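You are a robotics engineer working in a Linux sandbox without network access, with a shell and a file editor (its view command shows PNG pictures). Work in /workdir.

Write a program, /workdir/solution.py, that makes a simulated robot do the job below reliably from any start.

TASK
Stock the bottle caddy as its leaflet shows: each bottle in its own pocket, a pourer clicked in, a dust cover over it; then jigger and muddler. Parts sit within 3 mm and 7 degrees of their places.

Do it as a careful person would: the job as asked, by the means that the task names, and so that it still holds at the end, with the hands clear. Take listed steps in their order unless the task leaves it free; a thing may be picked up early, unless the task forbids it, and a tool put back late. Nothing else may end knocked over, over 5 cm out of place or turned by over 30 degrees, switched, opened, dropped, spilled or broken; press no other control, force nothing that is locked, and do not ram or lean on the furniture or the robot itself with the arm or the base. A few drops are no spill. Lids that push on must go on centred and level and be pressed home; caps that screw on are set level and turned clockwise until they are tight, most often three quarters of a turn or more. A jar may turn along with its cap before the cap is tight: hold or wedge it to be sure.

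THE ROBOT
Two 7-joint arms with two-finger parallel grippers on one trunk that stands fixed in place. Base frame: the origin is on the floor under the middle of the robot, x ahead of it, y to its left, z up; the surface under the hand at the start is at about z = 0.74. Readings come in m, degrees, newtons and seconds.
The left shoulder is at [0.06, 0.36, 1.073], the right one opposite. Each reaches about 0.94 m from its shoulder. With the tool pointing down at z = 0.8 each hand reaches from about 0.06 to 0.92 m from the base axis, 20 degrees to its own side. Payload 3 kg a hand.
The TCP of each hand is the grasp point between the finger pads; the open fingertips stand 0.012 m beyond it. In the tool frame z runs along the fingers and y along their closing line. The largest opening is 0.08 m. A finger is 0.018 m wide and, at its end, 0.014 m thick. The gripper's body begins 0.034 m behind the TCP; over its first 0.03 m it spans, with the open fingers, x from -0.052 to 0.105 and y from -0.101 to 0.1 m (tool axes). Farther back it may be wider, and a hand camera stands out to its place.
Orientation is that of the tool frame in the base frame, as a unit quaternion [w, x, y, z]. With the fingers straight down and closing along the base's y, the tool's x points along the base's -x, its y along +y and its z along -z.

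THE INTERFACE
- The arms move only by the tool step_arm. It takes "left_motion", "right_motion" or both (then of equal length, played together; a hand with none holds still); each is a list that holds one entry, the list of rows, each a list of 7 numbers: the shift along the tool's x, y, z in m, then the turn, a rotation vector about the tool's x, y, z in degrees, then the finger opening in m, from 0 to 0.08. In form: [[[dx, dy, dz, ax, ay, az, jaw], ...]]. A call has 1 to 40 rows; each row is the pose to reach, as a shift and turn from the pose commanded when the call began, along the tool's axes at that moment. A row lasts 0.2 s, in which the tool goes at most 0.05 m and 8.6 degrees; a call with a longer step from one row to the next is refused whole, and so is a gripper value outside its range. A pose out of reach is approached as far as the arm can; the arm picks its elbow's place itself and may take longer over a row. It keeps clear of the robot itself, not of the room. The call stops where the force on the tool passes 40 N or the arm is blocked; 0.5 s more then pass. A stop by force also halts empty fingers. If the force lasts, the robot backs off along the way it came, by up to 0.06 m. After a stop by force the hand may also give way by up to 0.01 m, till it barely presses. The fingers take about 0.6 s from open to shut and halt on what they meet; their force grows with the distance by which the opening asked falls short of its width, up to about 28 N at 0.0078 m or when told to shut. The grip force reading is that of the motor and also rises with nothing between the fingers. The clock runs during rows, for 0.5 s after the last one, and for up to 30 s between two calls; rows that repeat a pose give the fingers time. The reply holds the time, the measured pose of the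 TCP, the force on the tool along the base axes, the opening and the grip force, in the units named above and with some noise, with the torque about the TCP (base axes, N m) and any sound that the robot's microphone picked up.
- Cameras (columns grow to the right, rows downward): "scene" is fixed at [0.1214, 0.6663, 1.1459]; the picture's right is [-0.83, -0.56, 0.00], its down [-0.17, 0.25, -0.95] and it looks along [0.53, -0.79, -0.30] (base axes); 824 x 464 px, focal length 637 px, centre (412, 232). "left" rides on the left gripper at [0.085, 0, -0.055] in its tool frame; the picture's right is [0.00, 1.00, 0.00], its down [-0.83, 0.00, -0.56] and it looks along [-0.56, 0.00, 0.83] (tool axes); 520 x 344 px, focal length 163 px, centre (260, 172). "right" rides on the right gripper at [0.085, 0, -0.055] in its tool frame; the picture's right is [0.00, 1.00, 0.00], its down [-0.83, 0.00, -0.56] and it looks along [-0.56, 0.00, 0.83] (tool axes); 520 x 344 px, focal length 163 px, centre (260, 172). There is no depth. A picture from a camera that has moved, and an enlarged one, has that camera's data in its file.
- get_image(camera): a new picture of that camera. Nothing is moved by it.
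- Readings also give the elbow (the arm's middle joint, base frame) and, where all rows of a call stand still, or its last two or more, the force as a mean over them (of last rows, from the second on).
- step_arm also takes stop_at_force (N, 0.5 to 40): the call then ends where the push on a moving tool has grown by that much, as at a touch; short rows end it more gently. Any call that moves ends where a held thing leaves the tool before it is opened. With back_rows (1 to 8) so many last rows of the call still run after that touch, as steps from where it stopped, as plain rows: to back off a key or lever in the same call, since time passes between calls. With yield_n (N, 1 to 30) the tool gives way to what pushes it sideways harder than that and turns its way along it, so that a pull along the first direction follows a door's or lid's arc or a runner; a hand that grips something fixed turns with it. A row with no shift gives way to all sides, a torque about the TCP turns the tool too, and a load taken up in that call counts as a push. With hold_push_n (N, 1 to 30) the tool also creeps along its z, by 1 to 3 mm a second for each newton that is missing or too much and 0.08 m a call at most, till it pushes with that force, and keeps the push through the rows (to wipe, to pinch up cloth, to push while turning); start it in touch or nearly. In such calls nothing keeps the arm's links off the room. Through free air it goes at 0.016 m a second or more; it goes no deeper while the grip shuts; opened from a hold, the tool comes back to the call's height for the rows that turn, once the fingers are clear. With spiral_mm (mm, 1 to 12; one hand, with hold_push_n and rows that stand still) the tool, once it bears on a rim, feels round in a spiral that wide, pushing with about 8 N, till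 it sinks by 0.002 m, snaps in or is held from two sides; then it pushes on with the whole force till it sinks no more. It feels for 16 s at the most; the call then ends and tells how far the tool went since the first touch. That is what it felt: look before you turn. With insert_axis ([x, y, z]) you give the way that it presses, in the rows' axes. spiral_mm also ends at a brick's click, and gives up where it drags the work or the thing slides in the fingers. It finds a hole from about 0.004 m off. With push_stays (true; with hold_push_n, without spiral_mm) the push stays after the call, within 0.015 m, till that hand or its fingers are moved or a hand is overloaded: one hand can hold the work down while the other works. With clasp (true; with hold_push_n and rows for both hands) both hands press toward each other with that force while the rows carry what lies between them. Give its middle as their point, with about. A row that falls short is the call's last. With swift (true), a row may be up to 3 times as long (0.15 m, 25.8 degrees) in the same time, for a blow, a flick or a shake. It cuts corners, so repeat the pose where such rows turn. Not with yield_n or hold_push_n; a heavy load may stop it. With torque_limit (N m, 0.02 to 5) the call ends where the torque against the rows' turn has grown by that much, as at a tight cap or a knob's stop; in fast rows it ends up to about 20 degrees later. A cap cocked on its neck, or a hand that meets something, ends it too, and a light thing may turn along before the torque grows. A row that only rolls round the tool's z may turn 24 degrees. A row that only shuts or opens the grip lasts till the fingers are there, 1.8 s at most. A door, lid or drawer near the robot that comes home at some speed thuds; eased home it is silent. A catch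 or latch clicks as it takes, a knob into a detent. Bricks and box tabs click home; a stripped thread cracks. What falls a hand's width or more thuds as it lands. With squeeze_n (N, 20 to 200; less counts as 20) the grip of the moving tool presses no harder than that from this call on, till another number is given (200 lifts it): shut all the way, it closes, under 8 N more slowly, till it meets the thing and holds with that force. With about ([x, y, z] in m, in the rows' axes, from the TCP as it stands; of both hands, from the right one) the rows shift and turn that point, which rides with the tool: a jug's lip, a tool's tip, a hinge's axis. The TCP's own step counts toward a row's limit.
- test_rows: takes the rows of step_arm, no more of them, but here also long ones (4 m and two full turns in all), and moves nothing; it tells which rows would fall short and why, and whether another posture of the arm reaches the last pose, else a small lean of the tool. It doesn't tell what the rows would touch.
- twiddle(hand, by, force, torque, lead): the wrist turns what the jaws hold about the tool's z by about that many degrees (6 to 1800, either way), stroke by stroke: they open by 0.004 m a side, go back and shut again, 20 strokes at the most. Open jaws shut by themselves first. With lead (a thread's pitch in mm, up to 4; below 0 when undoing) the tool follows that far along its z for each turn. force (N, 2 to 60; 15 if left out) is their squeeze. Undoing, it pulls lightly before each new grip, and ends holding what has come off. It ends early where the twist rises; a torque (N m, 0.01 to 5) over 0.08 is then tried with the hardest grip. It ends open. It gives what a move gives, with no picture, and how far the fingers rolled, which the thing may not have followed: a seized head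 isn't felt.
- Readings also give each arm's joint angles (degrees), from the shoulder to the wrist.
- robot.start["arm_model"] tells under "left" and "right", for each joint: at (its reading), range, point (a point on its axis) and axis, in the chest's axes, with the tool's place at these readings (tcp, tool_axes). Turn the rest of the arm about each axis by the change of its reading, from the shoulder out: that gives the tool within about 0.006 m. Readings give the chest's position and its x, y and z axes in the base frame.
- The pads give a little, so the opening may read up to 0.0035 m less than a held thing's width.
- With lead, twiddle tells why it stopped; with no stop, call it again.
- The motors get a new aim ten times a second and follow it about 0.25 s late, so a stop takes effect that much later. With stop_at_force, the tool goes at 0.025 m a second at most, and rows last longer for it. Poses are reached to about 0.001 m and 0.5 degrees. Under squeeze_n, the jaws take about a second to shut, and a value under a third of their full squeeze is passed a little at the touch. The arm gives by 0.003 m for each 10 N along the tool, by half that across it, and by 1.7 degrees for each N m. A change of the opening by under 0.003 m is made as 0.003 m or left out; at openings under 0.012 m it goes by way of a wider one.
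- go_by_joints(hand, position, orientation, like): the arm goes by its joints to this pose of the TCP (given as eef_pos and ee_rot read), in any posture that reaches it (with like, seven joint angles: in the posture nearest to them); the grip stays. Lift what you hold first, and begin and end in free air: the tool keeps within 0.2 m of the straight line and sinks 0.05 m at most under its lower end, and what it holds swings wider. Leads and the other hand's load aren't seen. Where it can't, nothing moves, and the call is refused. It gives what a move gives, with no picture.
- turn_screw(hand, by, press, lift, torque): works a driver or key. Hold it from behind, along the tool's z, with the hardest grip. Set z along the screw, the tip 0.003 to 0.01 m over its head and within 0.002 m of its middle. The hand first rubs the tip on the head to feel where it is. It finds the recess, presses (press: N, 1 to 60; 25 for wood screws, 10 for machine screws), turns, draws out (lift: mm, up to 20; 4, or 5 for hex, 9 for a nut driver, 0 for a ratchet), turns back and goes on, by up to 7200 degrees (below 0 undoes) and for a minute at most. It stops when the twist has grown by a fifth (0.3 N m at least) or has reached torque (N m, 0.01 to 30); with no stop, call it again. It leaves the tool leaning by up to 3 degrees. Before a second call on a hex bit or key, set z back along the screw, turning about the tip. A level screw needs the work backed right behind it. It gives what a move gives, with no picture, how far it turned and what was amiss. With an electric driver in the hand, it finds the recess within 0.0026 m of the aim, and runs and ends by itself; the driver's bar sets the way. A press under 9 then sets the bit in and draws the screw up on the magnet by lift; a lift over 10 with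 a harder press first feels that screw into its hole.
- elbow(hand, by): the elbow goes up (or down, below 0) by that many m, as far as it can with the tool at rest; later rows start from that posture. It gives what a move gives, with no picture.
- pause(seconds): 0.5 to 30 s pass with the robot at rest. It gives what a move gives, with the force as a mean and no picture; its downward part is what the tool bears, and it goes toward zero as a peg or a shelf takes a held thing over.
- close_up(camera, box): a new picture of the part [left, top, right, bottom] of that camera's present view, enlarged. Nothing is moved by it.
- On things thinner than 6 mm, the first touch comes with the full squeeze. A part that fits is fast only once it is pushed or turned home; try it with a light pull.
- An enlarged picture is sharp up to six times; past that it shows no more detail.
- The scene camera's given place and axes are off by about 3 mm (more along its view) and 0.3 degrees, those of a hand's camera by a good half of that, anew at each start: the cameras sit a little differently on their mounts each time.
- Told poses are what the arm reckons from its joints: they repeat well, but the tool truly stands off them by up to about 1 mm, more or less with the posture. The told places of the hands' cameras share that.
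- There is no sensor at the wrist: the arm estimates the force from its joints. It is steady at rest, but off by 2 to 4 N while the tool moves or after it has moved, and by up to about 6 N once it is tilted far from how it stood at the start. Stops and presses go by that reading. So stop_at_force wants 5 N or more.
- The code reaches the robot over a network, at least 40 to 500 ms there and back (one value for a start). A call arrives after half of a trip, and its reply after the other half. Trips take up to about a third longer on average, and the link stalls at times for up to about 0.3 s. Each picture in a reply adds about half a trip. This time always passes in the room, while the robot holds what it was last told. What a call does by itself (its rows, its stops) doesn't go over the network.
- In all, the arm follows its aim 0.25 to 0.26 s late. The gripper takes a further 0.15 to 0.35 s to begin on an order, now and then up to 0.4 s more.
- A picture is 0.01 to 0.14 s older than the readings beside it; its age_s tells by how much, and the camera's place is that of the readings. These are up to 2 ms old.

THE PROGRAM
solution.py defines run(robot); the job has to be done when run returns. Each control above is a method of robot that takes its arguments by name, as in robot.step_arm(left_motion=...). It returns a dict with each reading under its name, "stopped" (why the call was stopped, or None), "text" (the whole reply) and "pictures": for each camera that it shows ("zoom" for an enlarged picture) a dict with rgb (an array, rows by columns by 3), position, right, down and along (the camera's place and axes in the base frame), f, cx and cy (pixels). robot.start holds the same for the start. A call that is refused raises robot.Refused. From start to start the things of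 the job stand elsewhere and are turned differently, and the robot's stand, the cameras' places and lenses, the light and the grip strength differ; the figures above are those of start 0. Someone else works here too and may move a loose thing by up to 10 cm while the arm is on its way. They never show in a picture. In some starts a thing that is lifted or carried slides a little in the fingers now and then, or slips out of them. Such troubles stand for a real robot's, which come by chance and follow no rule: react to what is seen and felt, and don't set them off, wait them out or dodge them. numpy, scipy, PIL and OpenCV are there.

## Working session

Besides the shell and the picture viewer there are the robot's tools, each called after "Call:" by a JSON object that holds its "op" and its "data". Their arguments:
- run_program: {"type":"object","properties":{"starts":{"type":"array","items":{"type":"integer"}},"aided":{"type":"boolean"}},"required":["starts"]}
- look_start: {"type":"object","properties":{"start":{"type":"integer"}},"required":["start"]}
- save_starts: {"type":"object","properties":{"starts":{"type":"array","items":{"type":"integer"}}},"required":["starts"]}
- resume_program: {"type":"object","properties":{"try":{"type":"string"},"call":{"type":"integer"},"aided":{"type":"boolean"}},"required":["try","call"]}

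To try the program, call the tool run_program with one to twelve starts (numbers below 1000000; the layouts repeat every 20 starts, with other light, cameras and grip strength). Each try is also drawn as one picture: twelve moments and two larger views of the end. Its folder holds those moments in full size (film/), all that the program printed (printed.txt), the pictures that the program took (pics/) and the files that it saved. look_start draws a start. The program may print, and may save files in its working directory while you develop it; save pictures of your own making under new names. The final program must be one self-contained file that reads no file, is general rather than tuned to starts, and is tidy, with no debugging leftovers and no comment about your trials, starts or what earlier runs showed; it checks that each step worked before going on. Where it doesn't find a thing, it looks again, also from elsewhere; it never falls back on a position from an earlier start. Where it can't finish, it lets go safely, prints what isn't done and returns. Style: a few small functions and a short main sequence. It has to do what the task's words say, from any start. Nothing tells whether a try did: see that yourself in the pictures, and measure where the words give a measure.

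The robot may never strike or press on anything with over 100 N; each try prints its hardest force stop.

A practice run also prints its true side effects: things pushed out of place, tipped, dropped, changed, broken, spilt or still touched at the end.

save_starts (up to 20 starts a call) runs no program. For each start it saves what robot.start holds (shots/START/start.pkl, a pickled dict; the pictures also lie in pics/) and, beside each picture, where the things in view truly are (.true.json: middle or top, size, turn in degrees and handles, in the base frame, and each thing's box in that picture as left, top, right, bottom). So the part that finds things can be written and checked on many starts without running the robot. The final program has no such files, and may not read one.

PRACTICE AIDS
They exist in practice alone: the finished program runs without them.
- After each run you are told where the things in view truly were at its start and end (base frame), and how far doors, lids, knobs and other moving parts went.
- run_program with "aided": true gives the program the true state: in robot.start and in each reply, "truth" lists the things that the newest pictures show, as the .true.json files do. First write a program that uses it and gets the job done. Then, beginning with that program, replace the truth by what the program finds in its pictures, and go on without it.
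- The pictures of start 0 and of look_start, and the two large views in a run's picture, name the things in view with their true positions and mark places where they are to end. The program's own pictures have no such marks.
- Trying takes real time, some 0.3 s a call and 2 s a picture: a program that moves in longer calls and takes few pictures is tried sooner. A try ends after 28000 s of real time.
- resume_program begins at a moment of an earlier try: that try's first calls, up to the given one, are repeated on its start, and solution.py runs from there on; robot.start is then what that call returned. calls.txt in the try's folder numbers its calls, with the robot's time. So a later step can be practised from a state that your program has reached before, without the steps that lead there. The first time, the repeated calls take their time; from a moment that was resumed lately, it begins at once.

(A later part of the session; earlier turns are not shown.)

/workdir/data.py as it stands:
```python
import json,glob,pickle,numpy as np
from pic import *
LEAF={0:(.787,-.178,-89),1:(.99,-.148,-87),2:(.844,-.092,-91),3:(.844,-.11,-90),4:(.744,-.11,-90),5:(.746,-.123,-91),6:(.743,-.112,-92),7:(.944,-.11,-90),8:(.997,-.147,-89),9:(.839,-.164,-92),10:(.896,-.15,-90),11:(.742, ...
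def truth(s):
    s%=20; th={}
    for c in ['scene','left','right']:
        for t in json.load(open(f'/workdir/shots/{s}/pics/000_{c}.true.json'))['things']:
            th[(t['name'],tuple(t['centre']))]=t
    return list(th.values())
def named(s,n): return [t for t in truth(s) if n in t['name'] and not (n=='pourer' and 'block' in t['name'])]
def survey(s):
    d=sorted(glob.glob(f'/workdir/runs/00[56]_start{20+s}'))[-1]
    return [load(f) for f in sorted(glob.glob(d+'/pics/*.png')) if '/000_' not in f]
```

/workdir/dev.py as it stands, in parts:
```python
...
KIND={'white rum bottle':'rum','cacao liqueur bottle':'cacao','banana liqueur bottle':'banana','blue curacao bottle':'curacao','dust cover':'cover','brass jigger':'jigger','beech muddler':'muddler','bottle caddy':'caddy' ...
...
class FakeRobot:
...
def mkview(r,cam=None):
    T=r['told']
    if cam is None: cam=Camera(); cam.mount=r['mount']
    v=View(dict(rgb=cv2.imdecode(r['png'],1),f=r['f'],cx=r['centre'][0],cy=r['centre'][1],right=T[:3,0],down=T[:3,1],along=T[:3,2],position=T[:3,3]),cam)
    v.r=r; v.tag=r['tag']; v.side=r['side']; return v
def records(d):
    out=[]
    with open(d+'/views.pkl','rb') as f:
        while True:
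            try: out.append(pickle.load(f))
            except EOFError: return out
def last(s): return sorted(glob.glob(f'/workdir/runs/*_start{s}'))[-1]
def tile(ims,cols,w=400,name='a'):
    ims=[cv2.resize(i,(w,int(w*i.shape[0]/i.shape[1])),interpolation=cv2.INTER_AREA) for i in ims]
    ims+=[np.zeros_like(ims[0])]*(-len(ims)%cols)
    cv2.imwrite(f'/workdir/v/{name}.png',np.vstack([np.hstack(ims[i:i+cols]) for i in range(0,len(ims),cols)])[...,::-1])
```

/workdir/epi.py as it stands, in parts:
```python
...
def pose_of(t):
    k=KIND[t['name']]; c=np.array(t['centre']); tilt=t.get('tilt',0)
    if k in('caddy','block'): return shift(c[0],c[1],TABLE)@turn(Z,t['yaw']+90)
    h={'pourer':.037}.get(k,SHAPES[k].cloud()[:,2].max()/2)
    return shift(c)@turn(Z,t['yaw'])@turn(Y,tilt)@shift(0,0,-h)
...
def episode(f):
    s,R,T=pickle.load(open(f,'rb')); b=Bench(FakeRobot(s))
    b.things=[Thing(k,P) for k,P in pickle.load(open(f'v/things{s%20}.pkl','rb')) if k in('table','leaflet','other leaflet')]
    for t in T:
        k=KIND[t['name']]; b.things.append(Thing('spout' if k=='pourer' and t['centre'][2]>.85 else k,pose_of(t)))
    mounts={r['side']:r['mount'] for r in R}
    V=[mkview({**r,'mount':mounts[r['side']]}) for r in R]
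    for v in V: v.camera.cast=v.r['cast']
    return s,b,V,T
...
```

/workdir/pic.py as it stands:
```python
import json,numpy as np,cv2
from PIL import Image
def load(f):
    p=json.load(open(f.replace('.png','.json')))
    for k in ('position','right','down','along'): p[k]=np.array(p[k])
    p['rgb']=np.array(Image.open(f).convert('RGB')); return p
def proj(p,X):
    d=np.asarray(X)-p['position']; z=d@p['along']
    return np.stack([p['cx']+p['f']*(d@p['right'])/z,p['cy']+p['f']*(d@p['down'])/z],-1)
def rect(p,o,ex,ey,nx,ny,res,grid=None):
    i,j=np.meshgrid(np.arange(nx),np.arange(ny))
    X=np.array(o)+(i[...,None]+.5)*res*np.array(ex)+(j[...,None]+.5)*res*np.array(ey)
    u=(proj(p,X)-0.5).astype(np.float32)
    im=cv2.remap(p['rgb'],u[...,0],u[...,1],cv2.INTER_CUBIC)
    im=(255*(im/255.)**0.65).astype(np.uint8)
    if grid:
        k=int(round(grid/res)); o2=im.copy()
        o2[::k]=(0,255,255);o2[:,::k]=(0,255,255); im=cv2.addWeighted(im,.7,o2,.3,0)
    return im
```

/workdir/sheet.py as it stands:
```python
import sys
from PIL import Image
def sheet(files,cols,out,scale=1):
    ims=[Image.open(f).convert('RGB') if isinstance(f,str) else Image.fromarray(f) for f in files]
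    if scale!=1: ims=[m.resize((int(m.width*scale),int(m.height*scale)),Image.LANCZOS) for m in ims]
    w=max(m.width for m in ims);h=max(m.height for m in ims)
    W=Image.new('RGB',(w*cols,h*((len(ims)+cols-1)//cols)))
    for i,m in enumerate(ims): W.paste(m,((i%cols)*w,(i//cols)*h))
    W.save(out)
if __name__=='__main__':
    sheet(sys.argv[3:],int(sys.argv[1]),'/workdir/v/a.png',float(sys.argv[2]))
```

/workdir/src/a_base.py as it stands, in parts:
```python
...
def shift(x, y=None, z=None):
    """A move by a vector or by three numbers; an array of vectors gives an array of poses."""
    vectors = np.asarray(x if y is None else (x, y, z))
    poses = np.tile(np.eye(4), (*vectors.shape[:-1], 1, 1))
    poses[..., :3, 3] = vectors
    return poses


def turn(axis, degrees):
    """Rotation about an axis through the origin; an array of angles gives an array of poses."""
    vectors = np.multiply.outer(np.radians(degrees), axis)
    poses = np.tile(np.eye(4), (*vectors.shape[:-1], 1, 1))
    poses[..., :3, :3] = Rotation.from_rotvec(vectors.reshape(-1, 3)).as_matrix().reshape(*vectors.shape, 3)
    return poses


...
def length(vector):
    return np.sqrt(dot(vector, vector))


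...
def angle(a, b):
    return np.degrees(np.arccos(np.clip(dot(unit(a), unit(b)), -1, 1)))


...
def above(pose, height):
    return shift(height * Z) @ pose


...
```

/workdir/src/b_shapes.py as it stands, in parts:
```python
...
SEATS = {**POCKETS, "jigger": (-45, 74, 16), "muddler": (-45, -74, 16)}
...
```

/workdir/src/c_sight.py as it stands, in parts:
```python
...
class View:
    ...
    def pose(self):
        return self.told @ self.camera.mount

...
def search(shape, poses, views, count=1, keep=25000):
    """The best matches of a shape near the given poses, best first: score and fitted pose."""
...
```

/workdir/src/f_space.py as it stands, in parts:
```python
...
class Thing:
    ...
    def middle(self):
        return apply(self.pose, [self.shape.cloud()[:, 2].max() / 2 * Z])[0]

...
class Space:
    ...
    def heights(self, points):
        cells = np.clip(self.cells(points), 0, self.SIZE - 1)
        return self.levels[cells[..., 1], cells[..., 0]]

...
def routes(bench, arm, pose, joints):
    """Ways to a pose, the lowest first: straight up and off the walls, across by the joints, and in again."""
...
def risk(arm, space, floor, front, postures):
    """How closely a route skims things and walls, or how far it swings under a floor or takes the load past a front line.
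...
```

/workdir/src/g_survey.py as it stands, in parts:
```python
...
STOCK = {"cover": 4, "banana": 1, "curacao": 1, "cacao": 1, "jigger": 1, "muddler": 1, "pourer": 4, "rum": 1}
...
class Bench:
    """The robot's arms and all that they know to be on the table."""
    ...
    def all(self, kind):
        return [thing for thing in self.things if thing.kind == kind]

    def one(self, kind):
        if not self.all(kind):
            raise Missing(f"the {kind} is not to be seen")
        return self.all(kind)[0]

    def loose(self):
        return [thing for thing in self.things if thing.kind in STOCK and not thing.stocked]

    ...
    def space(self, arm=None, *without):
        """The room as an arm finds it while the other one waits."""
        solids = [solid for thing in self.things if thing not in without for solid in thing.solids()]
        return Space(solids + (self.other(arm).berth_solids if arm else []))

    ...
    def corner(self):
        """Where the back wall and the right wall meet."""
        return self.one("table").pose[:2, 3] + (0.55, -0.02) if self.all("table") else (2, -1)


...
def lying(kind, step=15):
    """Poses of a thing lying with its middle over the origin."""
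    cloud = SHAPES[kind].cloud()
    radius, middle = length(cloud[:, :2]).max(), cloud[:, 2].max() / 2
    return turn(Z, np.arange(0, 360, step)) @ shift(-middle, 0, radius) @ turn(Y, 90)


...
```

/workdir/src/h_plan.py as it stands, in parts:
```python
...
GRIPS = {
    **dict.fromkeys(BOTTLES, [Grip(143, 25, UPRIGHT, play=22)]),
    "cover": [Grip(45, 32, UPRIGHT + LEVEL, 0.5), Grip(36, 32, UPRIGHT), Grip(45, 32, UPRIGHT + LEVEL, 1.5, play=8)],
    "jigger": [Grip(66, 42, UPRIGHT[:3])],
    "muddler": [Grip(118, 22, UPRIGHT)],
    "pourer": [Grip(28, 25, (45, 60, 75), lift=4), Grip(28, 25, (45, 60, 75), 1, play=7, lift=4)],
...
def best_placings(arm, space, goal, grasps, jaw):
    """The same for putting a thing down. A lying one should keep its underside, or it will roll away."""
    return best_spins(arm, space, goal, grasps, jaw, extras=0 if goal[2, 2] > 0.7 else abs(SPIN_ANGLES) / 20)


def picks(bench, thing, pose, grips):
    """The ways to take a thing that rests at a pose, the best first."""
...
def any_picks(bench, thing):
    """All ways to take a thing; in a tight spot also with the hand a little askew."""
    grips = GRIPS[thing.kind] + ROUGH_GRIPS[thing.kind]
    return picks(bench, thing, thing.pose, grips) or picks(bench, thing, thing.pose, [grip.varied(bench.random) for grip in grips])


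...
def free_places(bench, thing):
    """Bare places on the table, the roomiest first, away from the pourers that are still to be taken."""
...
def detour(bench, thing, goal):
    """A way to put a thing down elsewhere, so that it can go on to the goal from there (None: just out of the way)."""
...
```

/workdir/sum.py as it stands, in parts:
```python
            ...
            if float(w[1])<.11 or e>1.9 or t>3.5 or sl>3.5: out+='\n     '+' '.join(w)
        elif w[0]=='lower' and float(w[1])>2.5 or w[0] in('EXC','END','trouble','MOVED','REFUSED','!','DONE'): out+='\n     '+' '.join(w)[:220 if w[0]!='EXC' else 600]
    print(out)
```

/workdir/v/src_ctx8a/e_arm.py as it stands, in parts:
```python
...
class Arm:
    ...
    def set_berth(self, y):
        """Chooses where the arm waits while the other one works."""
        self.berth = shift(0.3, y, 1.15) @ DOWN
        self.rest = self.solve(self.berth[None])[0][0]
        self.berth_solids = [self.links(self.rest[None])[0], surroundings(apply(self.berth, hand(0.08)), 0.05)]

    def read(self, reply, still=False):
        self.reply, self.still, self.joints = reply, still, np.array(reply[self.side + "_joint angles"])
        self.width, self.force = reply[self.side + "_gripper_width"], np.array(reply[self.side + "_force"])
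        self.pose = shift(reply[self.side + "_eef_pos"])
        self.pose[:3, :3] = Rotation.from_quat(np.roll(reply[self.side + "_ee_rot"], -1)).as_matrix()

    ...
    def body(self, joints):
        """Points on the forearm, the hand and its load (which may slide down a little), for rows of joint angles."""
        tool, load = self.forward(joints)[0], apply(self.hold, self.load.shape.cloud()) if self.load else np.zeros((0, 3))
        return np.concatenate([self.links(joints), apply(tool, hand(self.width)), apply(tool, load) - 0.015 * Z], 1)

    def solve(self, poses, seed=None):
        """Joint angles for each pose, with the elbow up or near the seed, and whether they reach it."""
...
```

```bash
cd /workdir; sed -i "s/'REFUSED','!','DONE')/'REFUSED','!','DONE','DROPPED')/" sum.py; python3 sum.py 30 > v/s30.txt; wc v/s30.txt; awk '/^[0-9]+:/{p=0} /^(213|210|209):/{p=1} p' v/s30.txt | grep -v "heard: thud" | cut -c1-200 | head -130
```

```text
  192  2001 12836 v/s30.txt
213: caR0 cuR0
     MOVED 126 blue curacao bottle [0.452 0.164 0.764] by 290 tilt 90
     MOVED 127 blue curacao bottle [0.44 0.144 0.764] by 23 tilt 90
     DROPPED curacao [0.5305 0.1518 0.74 ]
     trouble 127 Lost('dropped') ?cu3x/- ?cu43/43/ cuR45
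     load 0.25 e[1.7 1.4 1.2] tilt17.4/18 slid [-5.6 0. 3.5] [ 0. -17.7 -0. ]
     trouble 208 Trouble('the curacao hangs askew')
     lower 3.2 F [-1. -2. 6.]
     MOVED 216 blue curacao bottle [0.441 0.149 0.764] by 2 tilt 90 cuR45 coR0
     DROPPED cover [ 0.5305 -0.0882 0.74 ]
     trouble 316 Lost('dropped')
     trouble 318 Trouble('no free way for the right arm')
     trouble 320 Trouble('no free way for the right arm')
     trouble 322 Trouble('no free way for the right arm')
     trouble 324 Trouble('no free way for the right arm')
     trouble 326 Trouble('no free way for the right arm')
     trouble 328 Trouble('no free way for the right arm')
     trouble 330 Trouble('no free way for the right arm')
     trouble 332 Trouble('no free way for the right arm')
     trouble 334 Trouble('no free way for the right arm')
     trouble 336 Trouble('no free way for the right arm')
     trouble 338 Trouble('no free way for the right arm')
     END calls 344 clock 636.7 real 768 MB 550
209: ?po26/26/ ruR0 caR0
     MOVED 134 cacao liqueur bottle [0.517 0.11 0.764] by 131 tilt 90
     DROPPED cacao [0.503 0.0717 0.74 ]
     trouble 135 Lost('dropped') ?ca2x/- ?ca0x/- ?ca36/36/ (cacw48)L0
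     spot 0.37 e[0.6 -1.1 -2.5] tilt90.0/90
     MOVED 223 cacao liqueur bottle [0.5 0.011 0.82 ] by 115 tilt 0 caR0 coR0
     ! 276 step_arm stopped in row 8 (right hand): the arm was blocked; the commanded pose is now the measured one
     MOVED 276 blue curacao bottle [0.636 0.046 0.822] by 7 tilt 5
     DROPPED cover [0.503 0.0317 0.74 ]
     trouble 278 Lost('dropped') ?co2x/- ?co5x/40/ coR0
     MOVED 357 dust cover [ 0.516 -0.555 0.77 ] by 34 tilt 0
     spot 0.20 e[49.2 -14.6 -0.3] tilt0.0/0 coR0 coR0
     ! 419 step_arm stopped in row 8 (right hand): the arm was blocked (hand on something outside); the commanded pose is now the measured one
     MOVED 419 cacao liqueur bottle [ 0.684 -0.168 0.838] by 7 tilt 6
     DROPPED cover [ 0.483 -0.1483 0.74 ]
     trouble 421 Lost('dropped') ?co3x/48/ coR0 jiL15
     DROPPED jigger [ 0.483 -0.0483 0.74 ]
     trouble 526 Lost('dropped') ?ji1x/- ?ji4x/- ?ji28/28/
     trouble 596 Lost('no way to take the cover')
     trouble 640 Lost('no way to take the cover') (covw32)R15
     MOVED 708 dust cover [ 0.484 -0.186 0.77 ] by 33 tilt 180 (covw32)R0
     MOVED 733 dust cover [ 0.483 -0.507 0.77 ] by 27 tilt 180 (jigw42)L45
     MOVED 763 brass jigger [ 0.484 -0.127 0.777] by 44 tilt 0 jiR15 muR0
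     MOVED 817 beech muddler [ 0.472 -0.272 0.752] by 302 tilt 91
     DROPPED muddler [ 0.483 -0.1883 0.74 ]
     trouble 818 Lost('dropped') ?mu6x/- ?mu4x/13x/- ?mu16/37/ (mudw18)R30
     spot 0.36 e[2.0 -1.1 -0.8] tilt90.0/91
     MOVED 913 beech muddler [ 0.483 -0.187 0.808] by 102 tilt 0 muR0
     load 0.35 e[2.4 0.0 0.5] tilt0.1/0 slid [ 0.2 0.1 -0. ] [ 0. -0. 0.]
     END calls 950 clock 1896.8 real 1893 MB 544
210: ?po27/18/ baR0 ruR0
     MOVED 137 white rum bottle [ 0.574 -0.005 0.768] by 70 tilt 87
     DROPPED rum [0.5319 0.0022 0.74 ]
     trouble 138 Lost('dropped') ?ru3x/10x/- ?ru3x/8x/- ?ru8x/26/ (rumw48)R30
     spot 0.34 e[2.0 0.1 -1.3] tilt90.0/87
     lower 2.8 F [-1. -1. 8.]
     lower 3.0 F [3. 4. 4.]
     MOVED 231 white rum bottle [0.535 0.022 0.82 ] by 38 tilt 0 ruR0 coR0
     DROPPED cover [ 0.5319 -0.1378 0.74 ]
     trouble 281 Lost('dropped') ?co3x/14x/- ?co5x/12x/- ?co6x/41/ coR0 coR15
     DROPPED cover [ 0.5319 -0.0378 0.74 ]
     trouble 403 Lost('dropped') ?co5x/- ?co7x/- ?co50/49/ coL15 jiR15
     DROPPED jigger [0.5519 0.0822 0.74 ]
     trouble 526 Lost('dropped') ?ji1x/- ?ji3x/- ?ji34/34/
     trouble 592 Lost('no way to take the jigger')
     trouble 637 Lost('no way to take the jigger')
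     trouble 680 Lost('no way to take the jigger')
     trouble 722 Lost('no way to take the jigger')
     trouble 765 Lost('no way to take the jigger')
     trouble 810 Lost('no way to take the jigger')
     trouble 855 Lost('no way to take the jigger')
     trouble 896 Lost('no way to take the jigger')
     trouble 939 Lost('no way to take the jigger')
     trouble 981 Lost('no way to take the jigger')
     trouble 1026 Lost('no way to take the jigger')
     END calls 1030 clock 1389.8 real 1553 MB 555
```

```bash
cd /workdir && awk '/^[0-9]+:/{p=0} /^(200|202):/{p=1} p' v/s30.txt | grep -v "heard: thud" | cut -c1-230 | head -130; sed -n '/#2[5-9][0-9] .*cover/,+14p' runs/030_start213/log.txt | cut -c1-150
```

```text
202: baR0
     load 0.29 e[-0.1 2.1 0.3] tilt0.1/0 slid [ 0.1 0. -0.5] [ 0. -0. -0.] caR0
     MOVED 127 cacao liqueur bottle [0.521 0.136 0.764] by 139 tilt 90
     MOVED 128 cacao liqueur bottle [0.521 0.138 0.764] by 2 tilt 90
     DROPPED cacao [0.4803 0.0725 0.74 ]
     trouble 128 Lost('dropped') ?ca2x/- ?ca31/31/ (jigw42)R0
     MOVED 209 brass jigger [0.482 0.013 0.777] by 199 tilt 0 (cacw48)R15
     MOVED 235 cacao liqueur bottle [0.501 0.152 0.82 ] by 61 tilt 0 caR0 coR0
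     DROPPED cover [0.5003 0.1525 0.74 ]
     trouble 286 Lost('dropped') ?co1x/- coR0 coR30
     MOVED 388 dust cover [0.417 0.267 0.756] by 135 tilt 90
     MOVED 389 dust cover [0.409 0.276 0.756] by 12 tilt 89
     DROPPED cover [0.5003 0.1525 0.74 ]
     trouble 389 Lost('dropped') ?co1x/- ?co7x/42/ coR0
     recaddy 0.08 e[-2.4 -0.4 0.0] tilt0.0/0
     trouble 477 Lost('the caddy is not where it was') coL0
     load 0.25 e[-1.3 1.8 1.9] tilt0.2/176 slid [1.7 0.4 2.7] [ 0. -0. -0.]
     recaddy 0.00 e[-0.5 -1.4 0.0] tilt0.0/0
     trouble 555 Lost('the caddy is not where it was')
     spot 0.43 e[-0.7 0.6 2.0] tilt90.0/90 coL15
     recaddy 0.00 e[-0.1 -0.9 0.0] tilt0.0/0
     trouble 627 Lost('the caddy is not where it was') coR15
     load 0.31 e[-1.5 2.1 2.6] tilt0.2/180 slid [ 1.6 0.5 -1.5] [ 0. 0. -0.]
     recaddy 0.10 e[-1.9 1.0 0.0] tilt0.0/0
     lower 3.9 F [ 2. 1. 10.]
     MOVED 707 dust cover [ 0.683 -0.06 0.946] by 73 tilt 180
     spot 0.42 e[-1.4 2.1 1.7] tilt0.2/180 jiR15
     DROPPED jigger [0.5003 0.1325 0.74 ]
     trouble 729 Lost('dropped') ?ji1x/- ?ji33/33/ (rumw25)L0
     MOVED 806 white rum bottle [0.481 0.012 0.82 ] by 230 tilt 0 (jigw24)R30
     MOVED 826 brass jigger [0.546 0.111 0.76 ] by 3 tilt 89
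     lower 4.6 F [-1. 2. 9.]
     MOVED 835 brass jigger [0.519 0.173 0.777] by 46 tilt 0
     spot 0.49 e[-2.0 0.1 0.2] tilt0.0/0 jiR15 muR0
     ! 879 step_arm stopped in row 6 (right hand): the held thing left the tool; the commanded pose is now the measured one
     trouble 879 Lost('the muddler did not come along') muR15
     MOVED 943 beech muddler [0.591 0.172 0.752] by 551 tilt 91
     DROPPED muddler [0.5603 0.1725 0.74 ]
     trouble 944 Lost('dropped') ?mu10x/- ?mu20/45/ (mudw18)R0
     MOVED 1030 beech muddler [0.581 0.173 0.808] by 57 tilt 0 muR0
     END calls 1066 clock 1688.8 real 1851 MB 551
200: cuR0 baR0
     MOVED 124 banana liqueur bottle [0.572 0.137 0.764] by 89 tilt 90
     DROPPED banana [0.5316 0.1227 0.74 ]
     trouble 125 Lost('dropped') ?ba4x/- ?ba41/41/ (cacw25)L0
     MOVED 204 cacao liqueur bottle [0.432 0.002 0.82 ] by 252 tilt 0 (banw25)L33
     MOVED 229 banana liqueur bottle [0.592 0.123 0.82 ] by 61 tilt 0 baR0 coR0
     ! 281 step_arm stopped in row 7 (right hand): the arm was blocked (forearm on something outside); the commanded pose is now the measured one
     MOVED 281 cacao liqueur bottle [ 0.432 -0.002 0.821] by 4 tilt 3
     DROPPED cover [0.5916 0.1227 0.74 ]
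     trouble 283 Lost('dropped') ?co3x/- ?co3x/39/ coR15 coL15
     DROPPED cover [ 0.4316 -0.1373 0.74 ]
     trouble 393 Lost('dropped') ?co1x/- ?co3x/38/ coR0 jiR0
     ! 506 step_arm stopped in row 8 (right hand): the force on the tool passed its limit at 50 N (the readings are from after the stop); the commanded pose is now the me
     MOVED 506 cacao liqueur bottle [0.427 0. 0.821] by 5 tilt 4
     MOVED 507 brass jigger [0.47 0.049 0.759] by 84 tilt 88
     DROPPED jigger [0.4716 0.0827 0.74 ]
     trouble 508 Lost('dropped') ?ji2x/- ?ji30/18/ (cacw25)R0
     MOVED 588 cacao liqueur bottle [0.413 0.102 0.82 ] by 102 tilt 0 (jigw42)L45
     MOVED 616 brass jigger [ 0.43 -0.015 0.777] by 78 tilt 0 jiR0 muR0
     MOVED 668 beech muddler [0.455 0.004 0.752] by 437 tilt 91
     DROPPED muddler [ 0.4316 -0.0173 0.74 ]
     trouble 669 Lost('dropped') ?mu6x/- ?mu18x/20x/ (cacw25)R0
     MOVED 754 cacao liqueur bottle [0.473 0.122 0.82 ] by 63 tilt 0 (mudw18)R15
     spot 0.22 e[26.7 27.7 -0.0] tilt90.0/91
     ! 772 step_arm stopped in row 5 (right hand): the held thing left the tool; the commanded pose is now the measured one
     MOVED 772 beech muddler [0.489 0.039 0.752] by 49 tilt 91
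     trouble 772 Trouble('the right arm was stopped on its way: stopped in row 5 (right hand): the held thing left the tool; the commanded pose is now the measured one') ?mu17/38/ (cacw25)R0
     MOVED 845 cacao liqueur bottle [0.412 0.122 0.82 ] by 20 tilt 0 (cacw25)R0 (cacw25)L0 (cacw25)L0
     MOVED 908 cacao liqueur bottle [0.41 0.122 0.82 ] by 2 tilt 0 (cacw25)R15 (cacw25)R15 (cacw25)R15 (cacw25)R15 (cacw25)L15 (cacw25)L15
     MOVED 1056 cacao liqueur bottle [0.471 0.122 0.82 ] by 2 tilt 0 (cacw25)R30 (cacw25)L15
     trouble 1113 Trouble('the way to the muddler does not come free') ?mu37/37/ (cacw25)R30 (cacw25)R30 (cacw25)L30
     MOVED 1233 cacao liqueur bottle [0.416 0.122 0.82 ] by 4 tilt 0 (cacw25)L15 (cacw25)R45 (cacw25)R30 (cacw25)R45
     MOVED 1327 cacao liqueur bottle [0.411 0.084 0.821] by 18 tilt 3
     MOVED 1328 cacao liqueur bottle [0.411 0.088 0.82 ] by 4 tilt 0
     spot 0.02 e[-9.4 44.8 0.0] tilt0.0/0 (cacw25)R0
     MOVED 1363 cacao liqueur bottle [0.452 0.122 0.82 ] by 19 tilt 0 (cacw25)R0
     MOVED 1385 cacao liqueur bottle [0.412 0.082 0.82 ] by 2 tilt 0 (cacw25)L0 (cacw25)L0
     MOVED 1425 cacao liqueur bottle [0.452 0.124 0.82 ] by 2 tilt 0 (cacw25)R15
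     trouble 1462 Trouble('the way to the muddler does not come free') ?mu37/37/ (cacw25)R15 (cacw25)R15 (cacw25)R15 (cacw25)L15
     MOVED 1605 cacao liqueur bottle [0.454 0.123 0.82 ] by 2 tilt 0 (cacw25)L15 (cacw25)R30 (cacw25)R30
     MOVED 1678 cacao liqueur bottle [0.412 0.08 0.82 ] by 2 tilt 0 (cacw25)R30 (cacw25)R30 (cacw25)L30 (cacw25)L30 (cacw25)R45
     trouble 1802 Trouble('the way to the muddler does not come free') ?mu37/37/ (cacw25)R45 (cacw25)R45 (cacw25)R45 (cacw25)L45 (cacw25)L45 (cacw25)R60
     spot 0.36 e[-0.0 2.2 0.0] tilt0.0/0 (cacw25)R60 (cacw25)R60
     MOVED 2044 cacao liqueur bottle [0.458 0.12 0.82 ] by 5 tilt 0 (cacw25)L45 (cacw25)L60 (cacw25)R60 (cacw25)R0
     lower 6.0 F [-0. -0. -6.] stop
     trouble 2146 Trouble('the way to the muddler does not come free') ?mu37/37/ (cacw25)L60 (cacw25)L0 (cacw25)L60 (cacw25)R15 (cacw25)R0 (cacw25)R15 (cacw25)L0 (cacw25)L15 (cacw25)R15 (cacw48)R60 (cacw25)R15 (cacw48)L60
     MOVED 2485 cacao liqueur bottle [0.453 0.126 0.82 ] by 2 tilt 0
     trouble 2490 Trouble('the way to the muddler does not come free') ?mu36/36/ (cacw25)L15 (cacw48)L60 (cacw48)R60 (cacw25)R30 (cacw48)L60
     MOVED 2663 cacao liqueur bottle [0.414 0.084 0.82 ] by 3 tilt 0 (cacw25)R30 (cacw48)L60 (cacw25)L30 (cacw48)R60 (cacw48)R75 (cacw25)R30 (cacw48)L75
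     trouble 2853 Trouble('the way to the muddler does not come free') ?mu37/37/ (cacw25)R30 (cacw25)R45 (cacw25)L30 (cacw25)R45 (cacw48)R60 (cacw25)L45
     MOVED 3050 cacao liqueur bottle [0.415 0.086 0.82 ] by 2 tilt 0 (cacw48)R75 (cacw48)R90 (cacw48)L75 (cacw48)L90 (cacw48)L75 (cacw25)R60
     spot 0.35 e[-0.6 2.0 0.0] tilt0.0/0
     trouble 3214 Trouble('the way to the muddler does not come free') (cacw25)R45 (cacw25)R60 (cacw25)R45 (cacw25)L60 (cacw25)L45 (cacw25)R0
     lower 5.9 F [-1. -1. -6.] stop (cacw48)R90 (cacw25)L0 (cacw48)L90 (cacw25)R15 (cacw25)R60
     spot 0.37 e[-0.1 2.1 0.0] tilt0.0/0 (cacw25)R15
     trouble 3556 Trouble('the way to the muddler does not come free') (cacw25)R60 (cacw25)L15 (cacw25)L60
     lower 4.0 F [ 2. 0. -2.] stop
     MOVED 3674 cacao liqueur bottle [0.415 0.068 0.866] by 48 tilt 3
     MOVED 3675 cacao liqueur bottle [0.414 0.067 0.865] by 2 tilt 3
     MOVED 3677 cacao liqueur bottle [0.413 0.067 0.925] by 59 tilt 4
     spot 0.02 e[-1.5 12.1 -105.0] tilt0.0/4
     MOVED 3680 cacao liqueur bottle [0.398 0.07 0.943] by 24 tilt 7
     MOVED 3686 cacao liqueur bottle [0.425 0.07 0.943] by 22 tilt 8 ?ca
     MOVED 3692 cacao liqueur bottle [0.582 0.044 0.822] by 100 tilt 5
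     MOVED 3693 cacao liqueur bottle [0.587 0.05 0.821] by 8 tilt 2
     MOVED 3694 cacao liqueur bottle [0.584 0.05 0.82 ] by 3 tilt 17x/- ?ca6x/-
     trouble 3703 Lost('the cacao is gone') ?mu36/17x/ (mudw18)L0
     lower 3.1 F [-0. -2. 0.] stop
     MOVED 3776 beech muddler [0.452 0.062 0.807] by 70 tilt 0 muR0
     END calls 3813 clock 6656.1 real 6240 MB 543
#296 t523 STOCK cover [ 0.541 -0.03 ] right cost0.0 w32 tilt0
    spot 0.44 e[-0.3 0.8 -0.3] tilt0.0/0
    closed 31.3/32
DROPPED cover [ 0.5305 -0.0882  0.74  ]
trouble 316 Lost('dropped')
trouble 318 Trouble('no free way for the right arm')
trouble 320 Trouble('no free way for the right arm')
trouble 322 Trouble('no free way for the right arm')
trouble 324 Trouble('no free way for the right arm')
trouble 326 Trouble('no free way for the right arm')
trouble 328 Trouble('no free way for the right arm')
trouble 330 Trouble('no free way for the right arm')
trouble 332 Trouble('no free way for the right arm')
trouble 334 Trouble('no free way for the right arm')
trouble 336 Trouble('no free way for the right arm')
```

```bash
cd /workdir && grep -h "MOVED.*\(caddy\|block\|leaflet\)" runs/0[23]*/log.txt | head; sed -n '3668,3680p' runs/030_start200/calls.txt | cut -c1-250; grep -n -B8 -A3 "MOVED 3674" runs/030_start200/log.txt | cut -c1-150; sed -n '310,320p' runs/030_start213/calls.txt | cut -c1-400; ls runs/030_start213
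```

```text
  MOVED 350 pourer drying block [ 0.535 -0.556  0.76 ] by 2 tilt 0
  MOVED 284 caddy leaflet [ 0.746 -0.121  0.873] by 2 tilt 0
  MOVED 380 pourer drying block [ 0.764 -0.405  0.76 ] by 2 tilt 0
  MOVED 661 pourer drying block [ 0.763 -0.409  0.76 ] by 4 tilt 0
3668 6440.2 s go_by_joints
3669 6447.2 s step_arm
3670 6450.1 s step_arm
3671 6451.2 s step_arm
3672 6452.3 s step_arm
3673 6453.9 s step_arm
3674 6455.5 s step_arm
3675 6456.6 s pause
3676 6456.8 s close_up
3677 6460.4 s step_arm
3678 6461.5 s pause
3679 6461.7 s close_up
3680 6463.5 s go_by_joints
676-#3629 t6367 SHIFT>0.45,0.12 cacao [0.412 0.082] left cost11.4 w25 tilt15
677-    spot 0.34 e[-1.4 0.2 0.0] tilt0.0/0
678-    closed 23.5/25
679-    spot 0.35 e[-0.1 0.9 0.0] tilt0.0/0
680-#3655 t6418 SHIFT>0.41,0.08 cacao [0.452 0.123] left cost10.5 w25 tilt60
681-    spot 0.36 e[-0.2 0.8 0.0] tilt0.0/0
682-    closed 23.5/25
683-    lower 4.0 F [ 2.  0. -2.] stop
684:  MOVED 3674 cacao liqueur bottle [0.415 0.068 0.866] by 48 tilt 3
685-  MOVED 3675 cacao liqueur bottle [0.414 0.067 0.865] by 2 tilt 3
686-  MOVED 3677 cacao liqueur bottle [0.413 0.067 0.925] by 59 tilt 4
687-    spot 0.02 e[-1.5 12.1 -105.0] tilt0.0/4
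310 554.8 s step_arm
311 557.6 s step_arm
312 559.1 s go_by_joints
313 567.6 s step_arm
314 570.2 s step_arm
315 572.6 s step_arm
316 574.4 s step_arm
317 576.2 s pause
318 577.9 s pause
319 580.7 s pause
320 582.5 s pause
calls.txt
film
film.png
log.txt
pics
printed.txt
solution.py
views.pkl
```

```bash
cd /workdir && python3 - <<'E'
exec(open('dev.py').read())
R=records(last(200)); I=[i for i,r in enumerate(R) if 3655<r['n']<3695]
for i in I: print(i,R[i]['n'],R[i]['side'],round(R[i]['width'],4),R[i]['eef'][:3,3],R[i]['eef'][:3,2].round(2),R[i]['eef'][:3,0].round(2))
tile([mkview(R[i]).rgb for i in I[:6]],3,460)
E
```

```text
864 3659 left 0.0475 [0.4565 0.1218 0.9874] [-0.84  0.23 -0.5 ] [ 0.48 -0.13 -0.87]
865 3662 left 0.0475 [0.4563 0.1215 0.9271] [-0.84  0.22 -0.5 ] [ 0.48 -0.13 -0.87]
866 3676 left 0.0475 [0.4171 0.081  0.9293] [-0.84  0.23 -0.49] [ 0.48 -0.13 -0.87]
867 3679 left 0.0475 [0.4168 0.0812 0.9893] [-0.84  0.23 -0.49] [ 0.48 -0.13 -0.87]
868 3682 left 0.0475 [0.4111 0.0832 1.0093] [-0.43  0.25 -0.87] [ 0.75 -0.43 -0.5 ]
869 3683 left 0.0475 [0.4111 0.0832 1.0093] [-0.43  0.25 -0.87] [ 0.75 -0.43 -0.5 ]
870 3684 left 0.0475 [0.4111 0.0832 1.0093] [-0.43  0.25 -0.87] [ 0.75 -0.43 -0.5 ]
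871 3685 left 0.0475 [0.4111 0.0832 1.0093] [-0.43  0.25 -0.87] [ 0.75 -0.43 -0.5 ]
872 3688 left 0.0475 [0.4116 0.0828 1.009 ] [-0.25 -0.43 -0.87] [ 0.43  0.75 -0.5 ]
873 3689 left 0.0475 [0.4116 0.0828 1.009 ] [-0.25 -0.43 -0.87] [ 0.43  0.75 -0.5 ]
874 3690 left 0.0475 [0.4116 0.0828 1.009 ] [-0.25 -0.43 -0.87] [ 0.43  0.75 -0.5 ]
875 3691 left 0.0475 [0.4116 0.0828 1.009 ] [-0.25 -0.43 -0.87] [ 0.43  0.75 -0.5 ]
876 3694 left 0.0475 [0.5344 0.0626 0.9599] [ 0.   -0.5  -0.87] [ 0.    0.87 -0.5 ]
```

View /workdir/v/a.png

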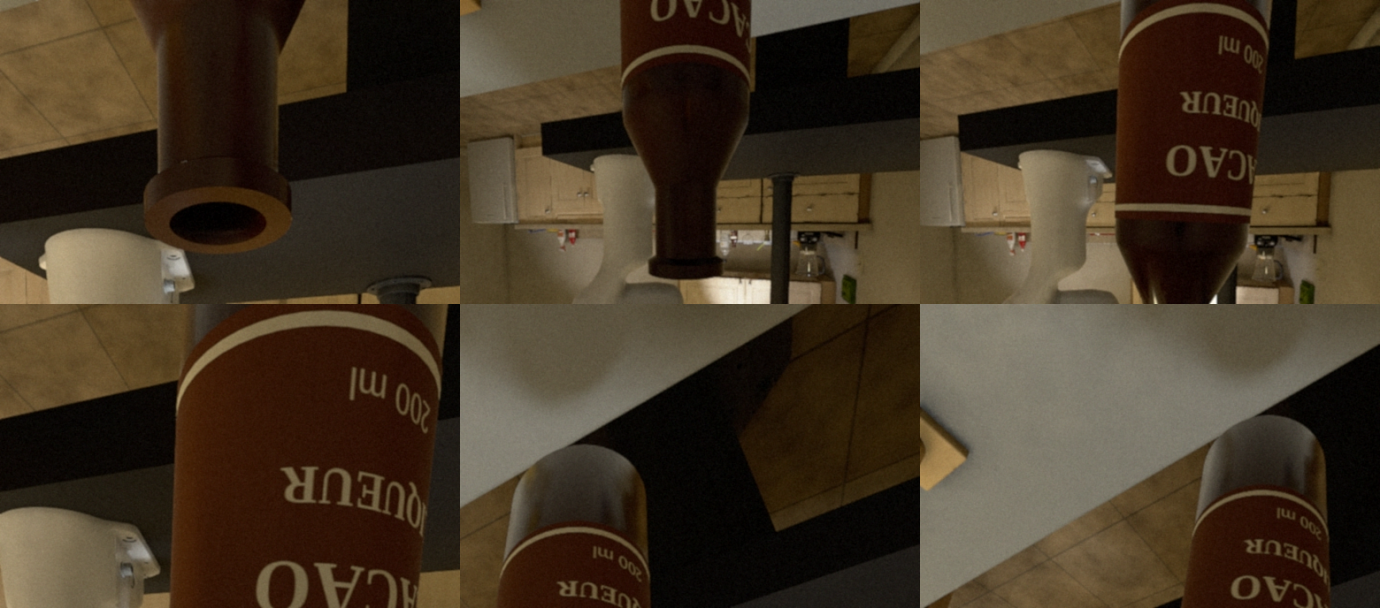

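```bash
cd /workdir && cat > t53.py <<'E'
import sys; __name__='x'; exec(open('epi.py').read())
def bench_at(s,n):
    R=[r for r in records(last(s)) if r['n']<=n]; b=Bench(FakeRobot(s)); 
    b.things=[Thing(k,P) for k,P in pickle.load(open(f'v/things{s%20}.pkl','rb')) if k in('table','leaflet','other leaflet','caddy','block','pourer')]
    T=[]
    for r in R[::-1]:
        for t in r['truth']:
            k=KIND.get(t['name'])
            if k in STOCK and k!='pourer' and sum(o['name']==t['name'] for o in T)<STOCK[k] and not any(o['name']==t['name'] and length(np.subtract(o['centre'],t['centre']))<.02 for o in T): T.append(t)
    for t in T:
        th=Thing(KIND[t['name']],pose_of(t)); th.stocked=t['centre'][2]>.83; th.t=t; b.things.append(th)
    b.arms[0].set_berth(max(b.corner[1]+.17,-.5)); return b,R
if sys.argv[1]=='a':
    b,R=bench_at(213,316); arm=b.arms[0]
    cover=min(b.all('cover'),key=lambda t:length(t.pose[:2,3]-(.541,-.03))); way=picks(b,cover,cover.pose,GRIPS['cover'])[0]; arm=way.arm
    c,g,j,_=best_placings(arm,b.space(arm,cover),shift(.5305,-.0882,.74),way.grasp[None],way.grip.jaw)
    P=above(shift(.5305,-.0882,.74)@g[0],.03); q=j[:1]; lo,hi=arm.low,arm.high; arm.low,arm.high=lo-[10,10,10,28,10,10,8],hi+10
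    for T in [P@turn(Y,a) for a in range(0,56,5)]+[above(P@turn(Y,55),.08)]: q,ok=arm.solve(T[None],q[0])
    arm.low,arm.high=lo,hi; print(q,ok,lo,hi,T[:3,2]); arm.aim=arm.pose=T; arm.joints=q[0]; arm.width=.08
    sp=b.space(arm)
    for stops,post in list(routes(b,arm,arm.berth,arm.rest))[::6]: print(stops[0][:3,3],risk(arm,sp,.8,-1,post))
else:
    b,R=bench_at(210,1000); j=b.one('jigger'); V=[mkview(r) for r in R if 640<r['n']<680]
    val,j.pose=search(j.shape,shift(.596,.04,.74)@lying('jigger',5),V)[0]; print(val,j.pose[:3,2],j.middle())
    print([(t.kind,t.middle().round(2)) for t in b.things if t.kind in STOCK and length(t.middle()-j.middle())<.25])
    W=any_picks(b,j); print([(round(w.cost,1),w.arm.side,w.grip.width,round(angle(w.grasp[:3,2],-Z)),[x.kind for x in w.blockers]) for w in W[:12]])
    goal=b.one('caddy').pose@shift(np.divide(SEATS['jigger'],1000))
    for g in (goal,None):
        w=detour(b,j,g); print(w and (w.cost,w.goal[:3,3],[x.kind for x in w.blockers]))
    print(list(itertools.islice(free_places(b,j),8)))
    for x in b.loose():
        if x.kind!='pourer' and x is not j:
            w=detour(b,x,None); print(x.kind,x.middle().round(2),len(any_picks(b,x)),w and (round(w.cost,1),w.goal[:3,3],[y.kind for y in w.blockers]))
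E
export OMP_NUM_THREADS=1 OPENBLAS_NUM_THREADS=1; python3 t53.py a > o1.txt 2>&1 & python3 t53.py b > o2.txt 2>&1; wait; cat o1.txt o2.txt | cut -c1-900
```

```text
[[106.3681  41.1298 -68.1625 135.5772 -51.2487  20.6058 -53.3736]] [ True] [-154.  -89. -154.   34. -154.  -23. -201.] [154.  89. 154. 164. 154. 169. 111.] [ 0.7094 -0.4096 -0.5736]
[ 0.5305 -0.0882  0.886 ] inf
[ 0.5305 -0.0882  1.066 ] inf
[ 0.5305 -0.0882  1.246 ] inf
[ 0.5305 -0.0882  1.036 ] inf
[ 0.5305 -0.0882  1.216 ] inf
[ 0.5305 -0.0882  1.006 ] inf
[ 0.5305 -0.0882  1.186 ] inf
[ 0.5305 -0.0882  0.976 ] inf
[ 0.5305 -0.0882  1.156 ] inf
0.2504765545456697 [ 0.9352 -0.3541  0.    ] [0.5953 0.04   0.7601]
[('rum', array([ 0.73, -0.05,  0.84])), ('cover', array([ 0.73, -0.05,  0.95])), ('cacao', array([0.71, 0.05, 0.82])), ('cover', array([ 0.54, -0.14,  0.76])), ('curacao', array([0.7 , 0.17, 0.82])), ('cover', array([ 0.54, -0.04,  0.76])), ('jigger', array([0.6 , 0.04, 0.76]))]
[(np.float64(5.2), 'right', 0.024, 75, []), (np.float64(5.2), 'left', 0.024, 75, []), (np.float64(5.5), 'right', 0.024, 90, []), (np.float64(5.5), 'left', 0.024, 90, []), (np.float64(5.7), 'right', 0.024, 75, []), (np.float64(5.7), 'left', 0.024, 75, []), (np.float64(6.0), 'right', 0.024, 90, []), (np.float64(6.0), 'left', 0.024, 90, []), (np.float64(6.6), 'right', 0.036, 120, []), (np.float64(7.0), 'right', 0.036, 120, []), (np.float64(7.2), 'right', 0.036, 135, []), (np.float64(7.3), 'left', 0.036, 120, [])]
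None
None
[array([0.5701, 0.1004, 0.74  ]), array([0.5101, 0.0604, 0.74  ]), array([0.6301, 0.0604, 0.74  ]), array([ 0.5101, -0.2196,  0.74  ]), array([ 0.5501, -0.4596,  0.74  ])]
cacao [0.71 0.05 0.82] 30 (np.float64(3.0), array([0.6101, 0.1204, 0.74  ]), [])
cover [ 0.54 -0.14  0.76] 28 (np.float64(15.2), array([0.6101, 0.1204, 0.74  ]), ['cover'])
curacao [0.7  0.17 0.82] 29 (np.float64(3.0), array([0.6301, 0.1204, 0.74  ]), [])
cover [ 0.54 -0.04  0.76] 29 (np.float64(14.7), array([0.6101, 0.1204, 0.74  ]), ['cover'])
muddler [ 0.74 -0.41  0.82] 13 (np.float64(3.0), array([0.6101, 0.1204, 0.74  ]), [])
```

```bash
cd /workdir && python3 - <<'E'
s=open('t53.py').read()
s=s.replace("""[::6]: print(stops[0][:3,3],risk(arm,sp,.8,-1,post))""","""[::6]:
        path=np.concatenate([np.linspace(a,c,3+int(abs(c-a).max()/1.5)) for a,c in zip(post,post[1:])]); B=arm.body(path); H=sp.heights(B); bad=H[...,0]>B[...,2]; i=np.argmax(bad.sum(1))
        print(stops[0][:3,3],risk(arm,sp,.8,-1,post),risk(arm,b.space(),.8,-1,post),bad[0].sum(),i,len(path),bad[i].sum(),B[i,bad[i]].mean(0),H[i,bad[i],0].max())""")
open('t53.py','w').write(s)
E
python3 t53.py a
```

```text
[[106.3681  41.1298 -68.1625 135.5772 -51.2487  20.6058 -53.3736]] [ True] [-154.  -89. -154.   34. -154.  -23. -201.] [154.  89. 154. 164. 154. 169. 111.] [ 0.7094 -0.4096 -0.5736]
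[ 0.5305 -0.0882  0.886 ] inf inf 0 54 83 2 [ 0.0226 -0.5432  1.3787] 2.74
[ 0.5305 -0.0882  1.066 ] inf inf 0 65 106 20 [ 0.0443 -0.5628  1.3456] 2.74
[ 0.5305 -0.0882  1.246 ] inf inf 0 78 114 16 [ 0.0282 -0.5582  1.3473] 2.74
[ 0.5305 -0.0882  1.036 ] inf inf 0 55 103 28 [ 0.056  -0.5629  1.3466] 2.74
[ 0.5305 -0.0882  1.216 ] inf inf 0 70 117 45 [ 0.05   -0.562   1.3366] 2.74
[ 0.5305 -0.0882  1.006 ] inf inf 0 73 121 20 [ 0.0546 -0.5614  1.3467] 2.74
[ 0.5305 -0.0882  1.186 ] inf inf 0 94 146 45 [ 0.0598 -0.5622  1.3366] 2.74
[ 0.5305 -0.0882  0.976 ] inf inf 0 56 94 9 [ 0.0349 -0.5488  1.3626] 2.74
[ 0.5305 -0.0882  1.156 ] inf inf 0 70 117 20 [ 0.0606 -0.563   1.3459] 2.74
```

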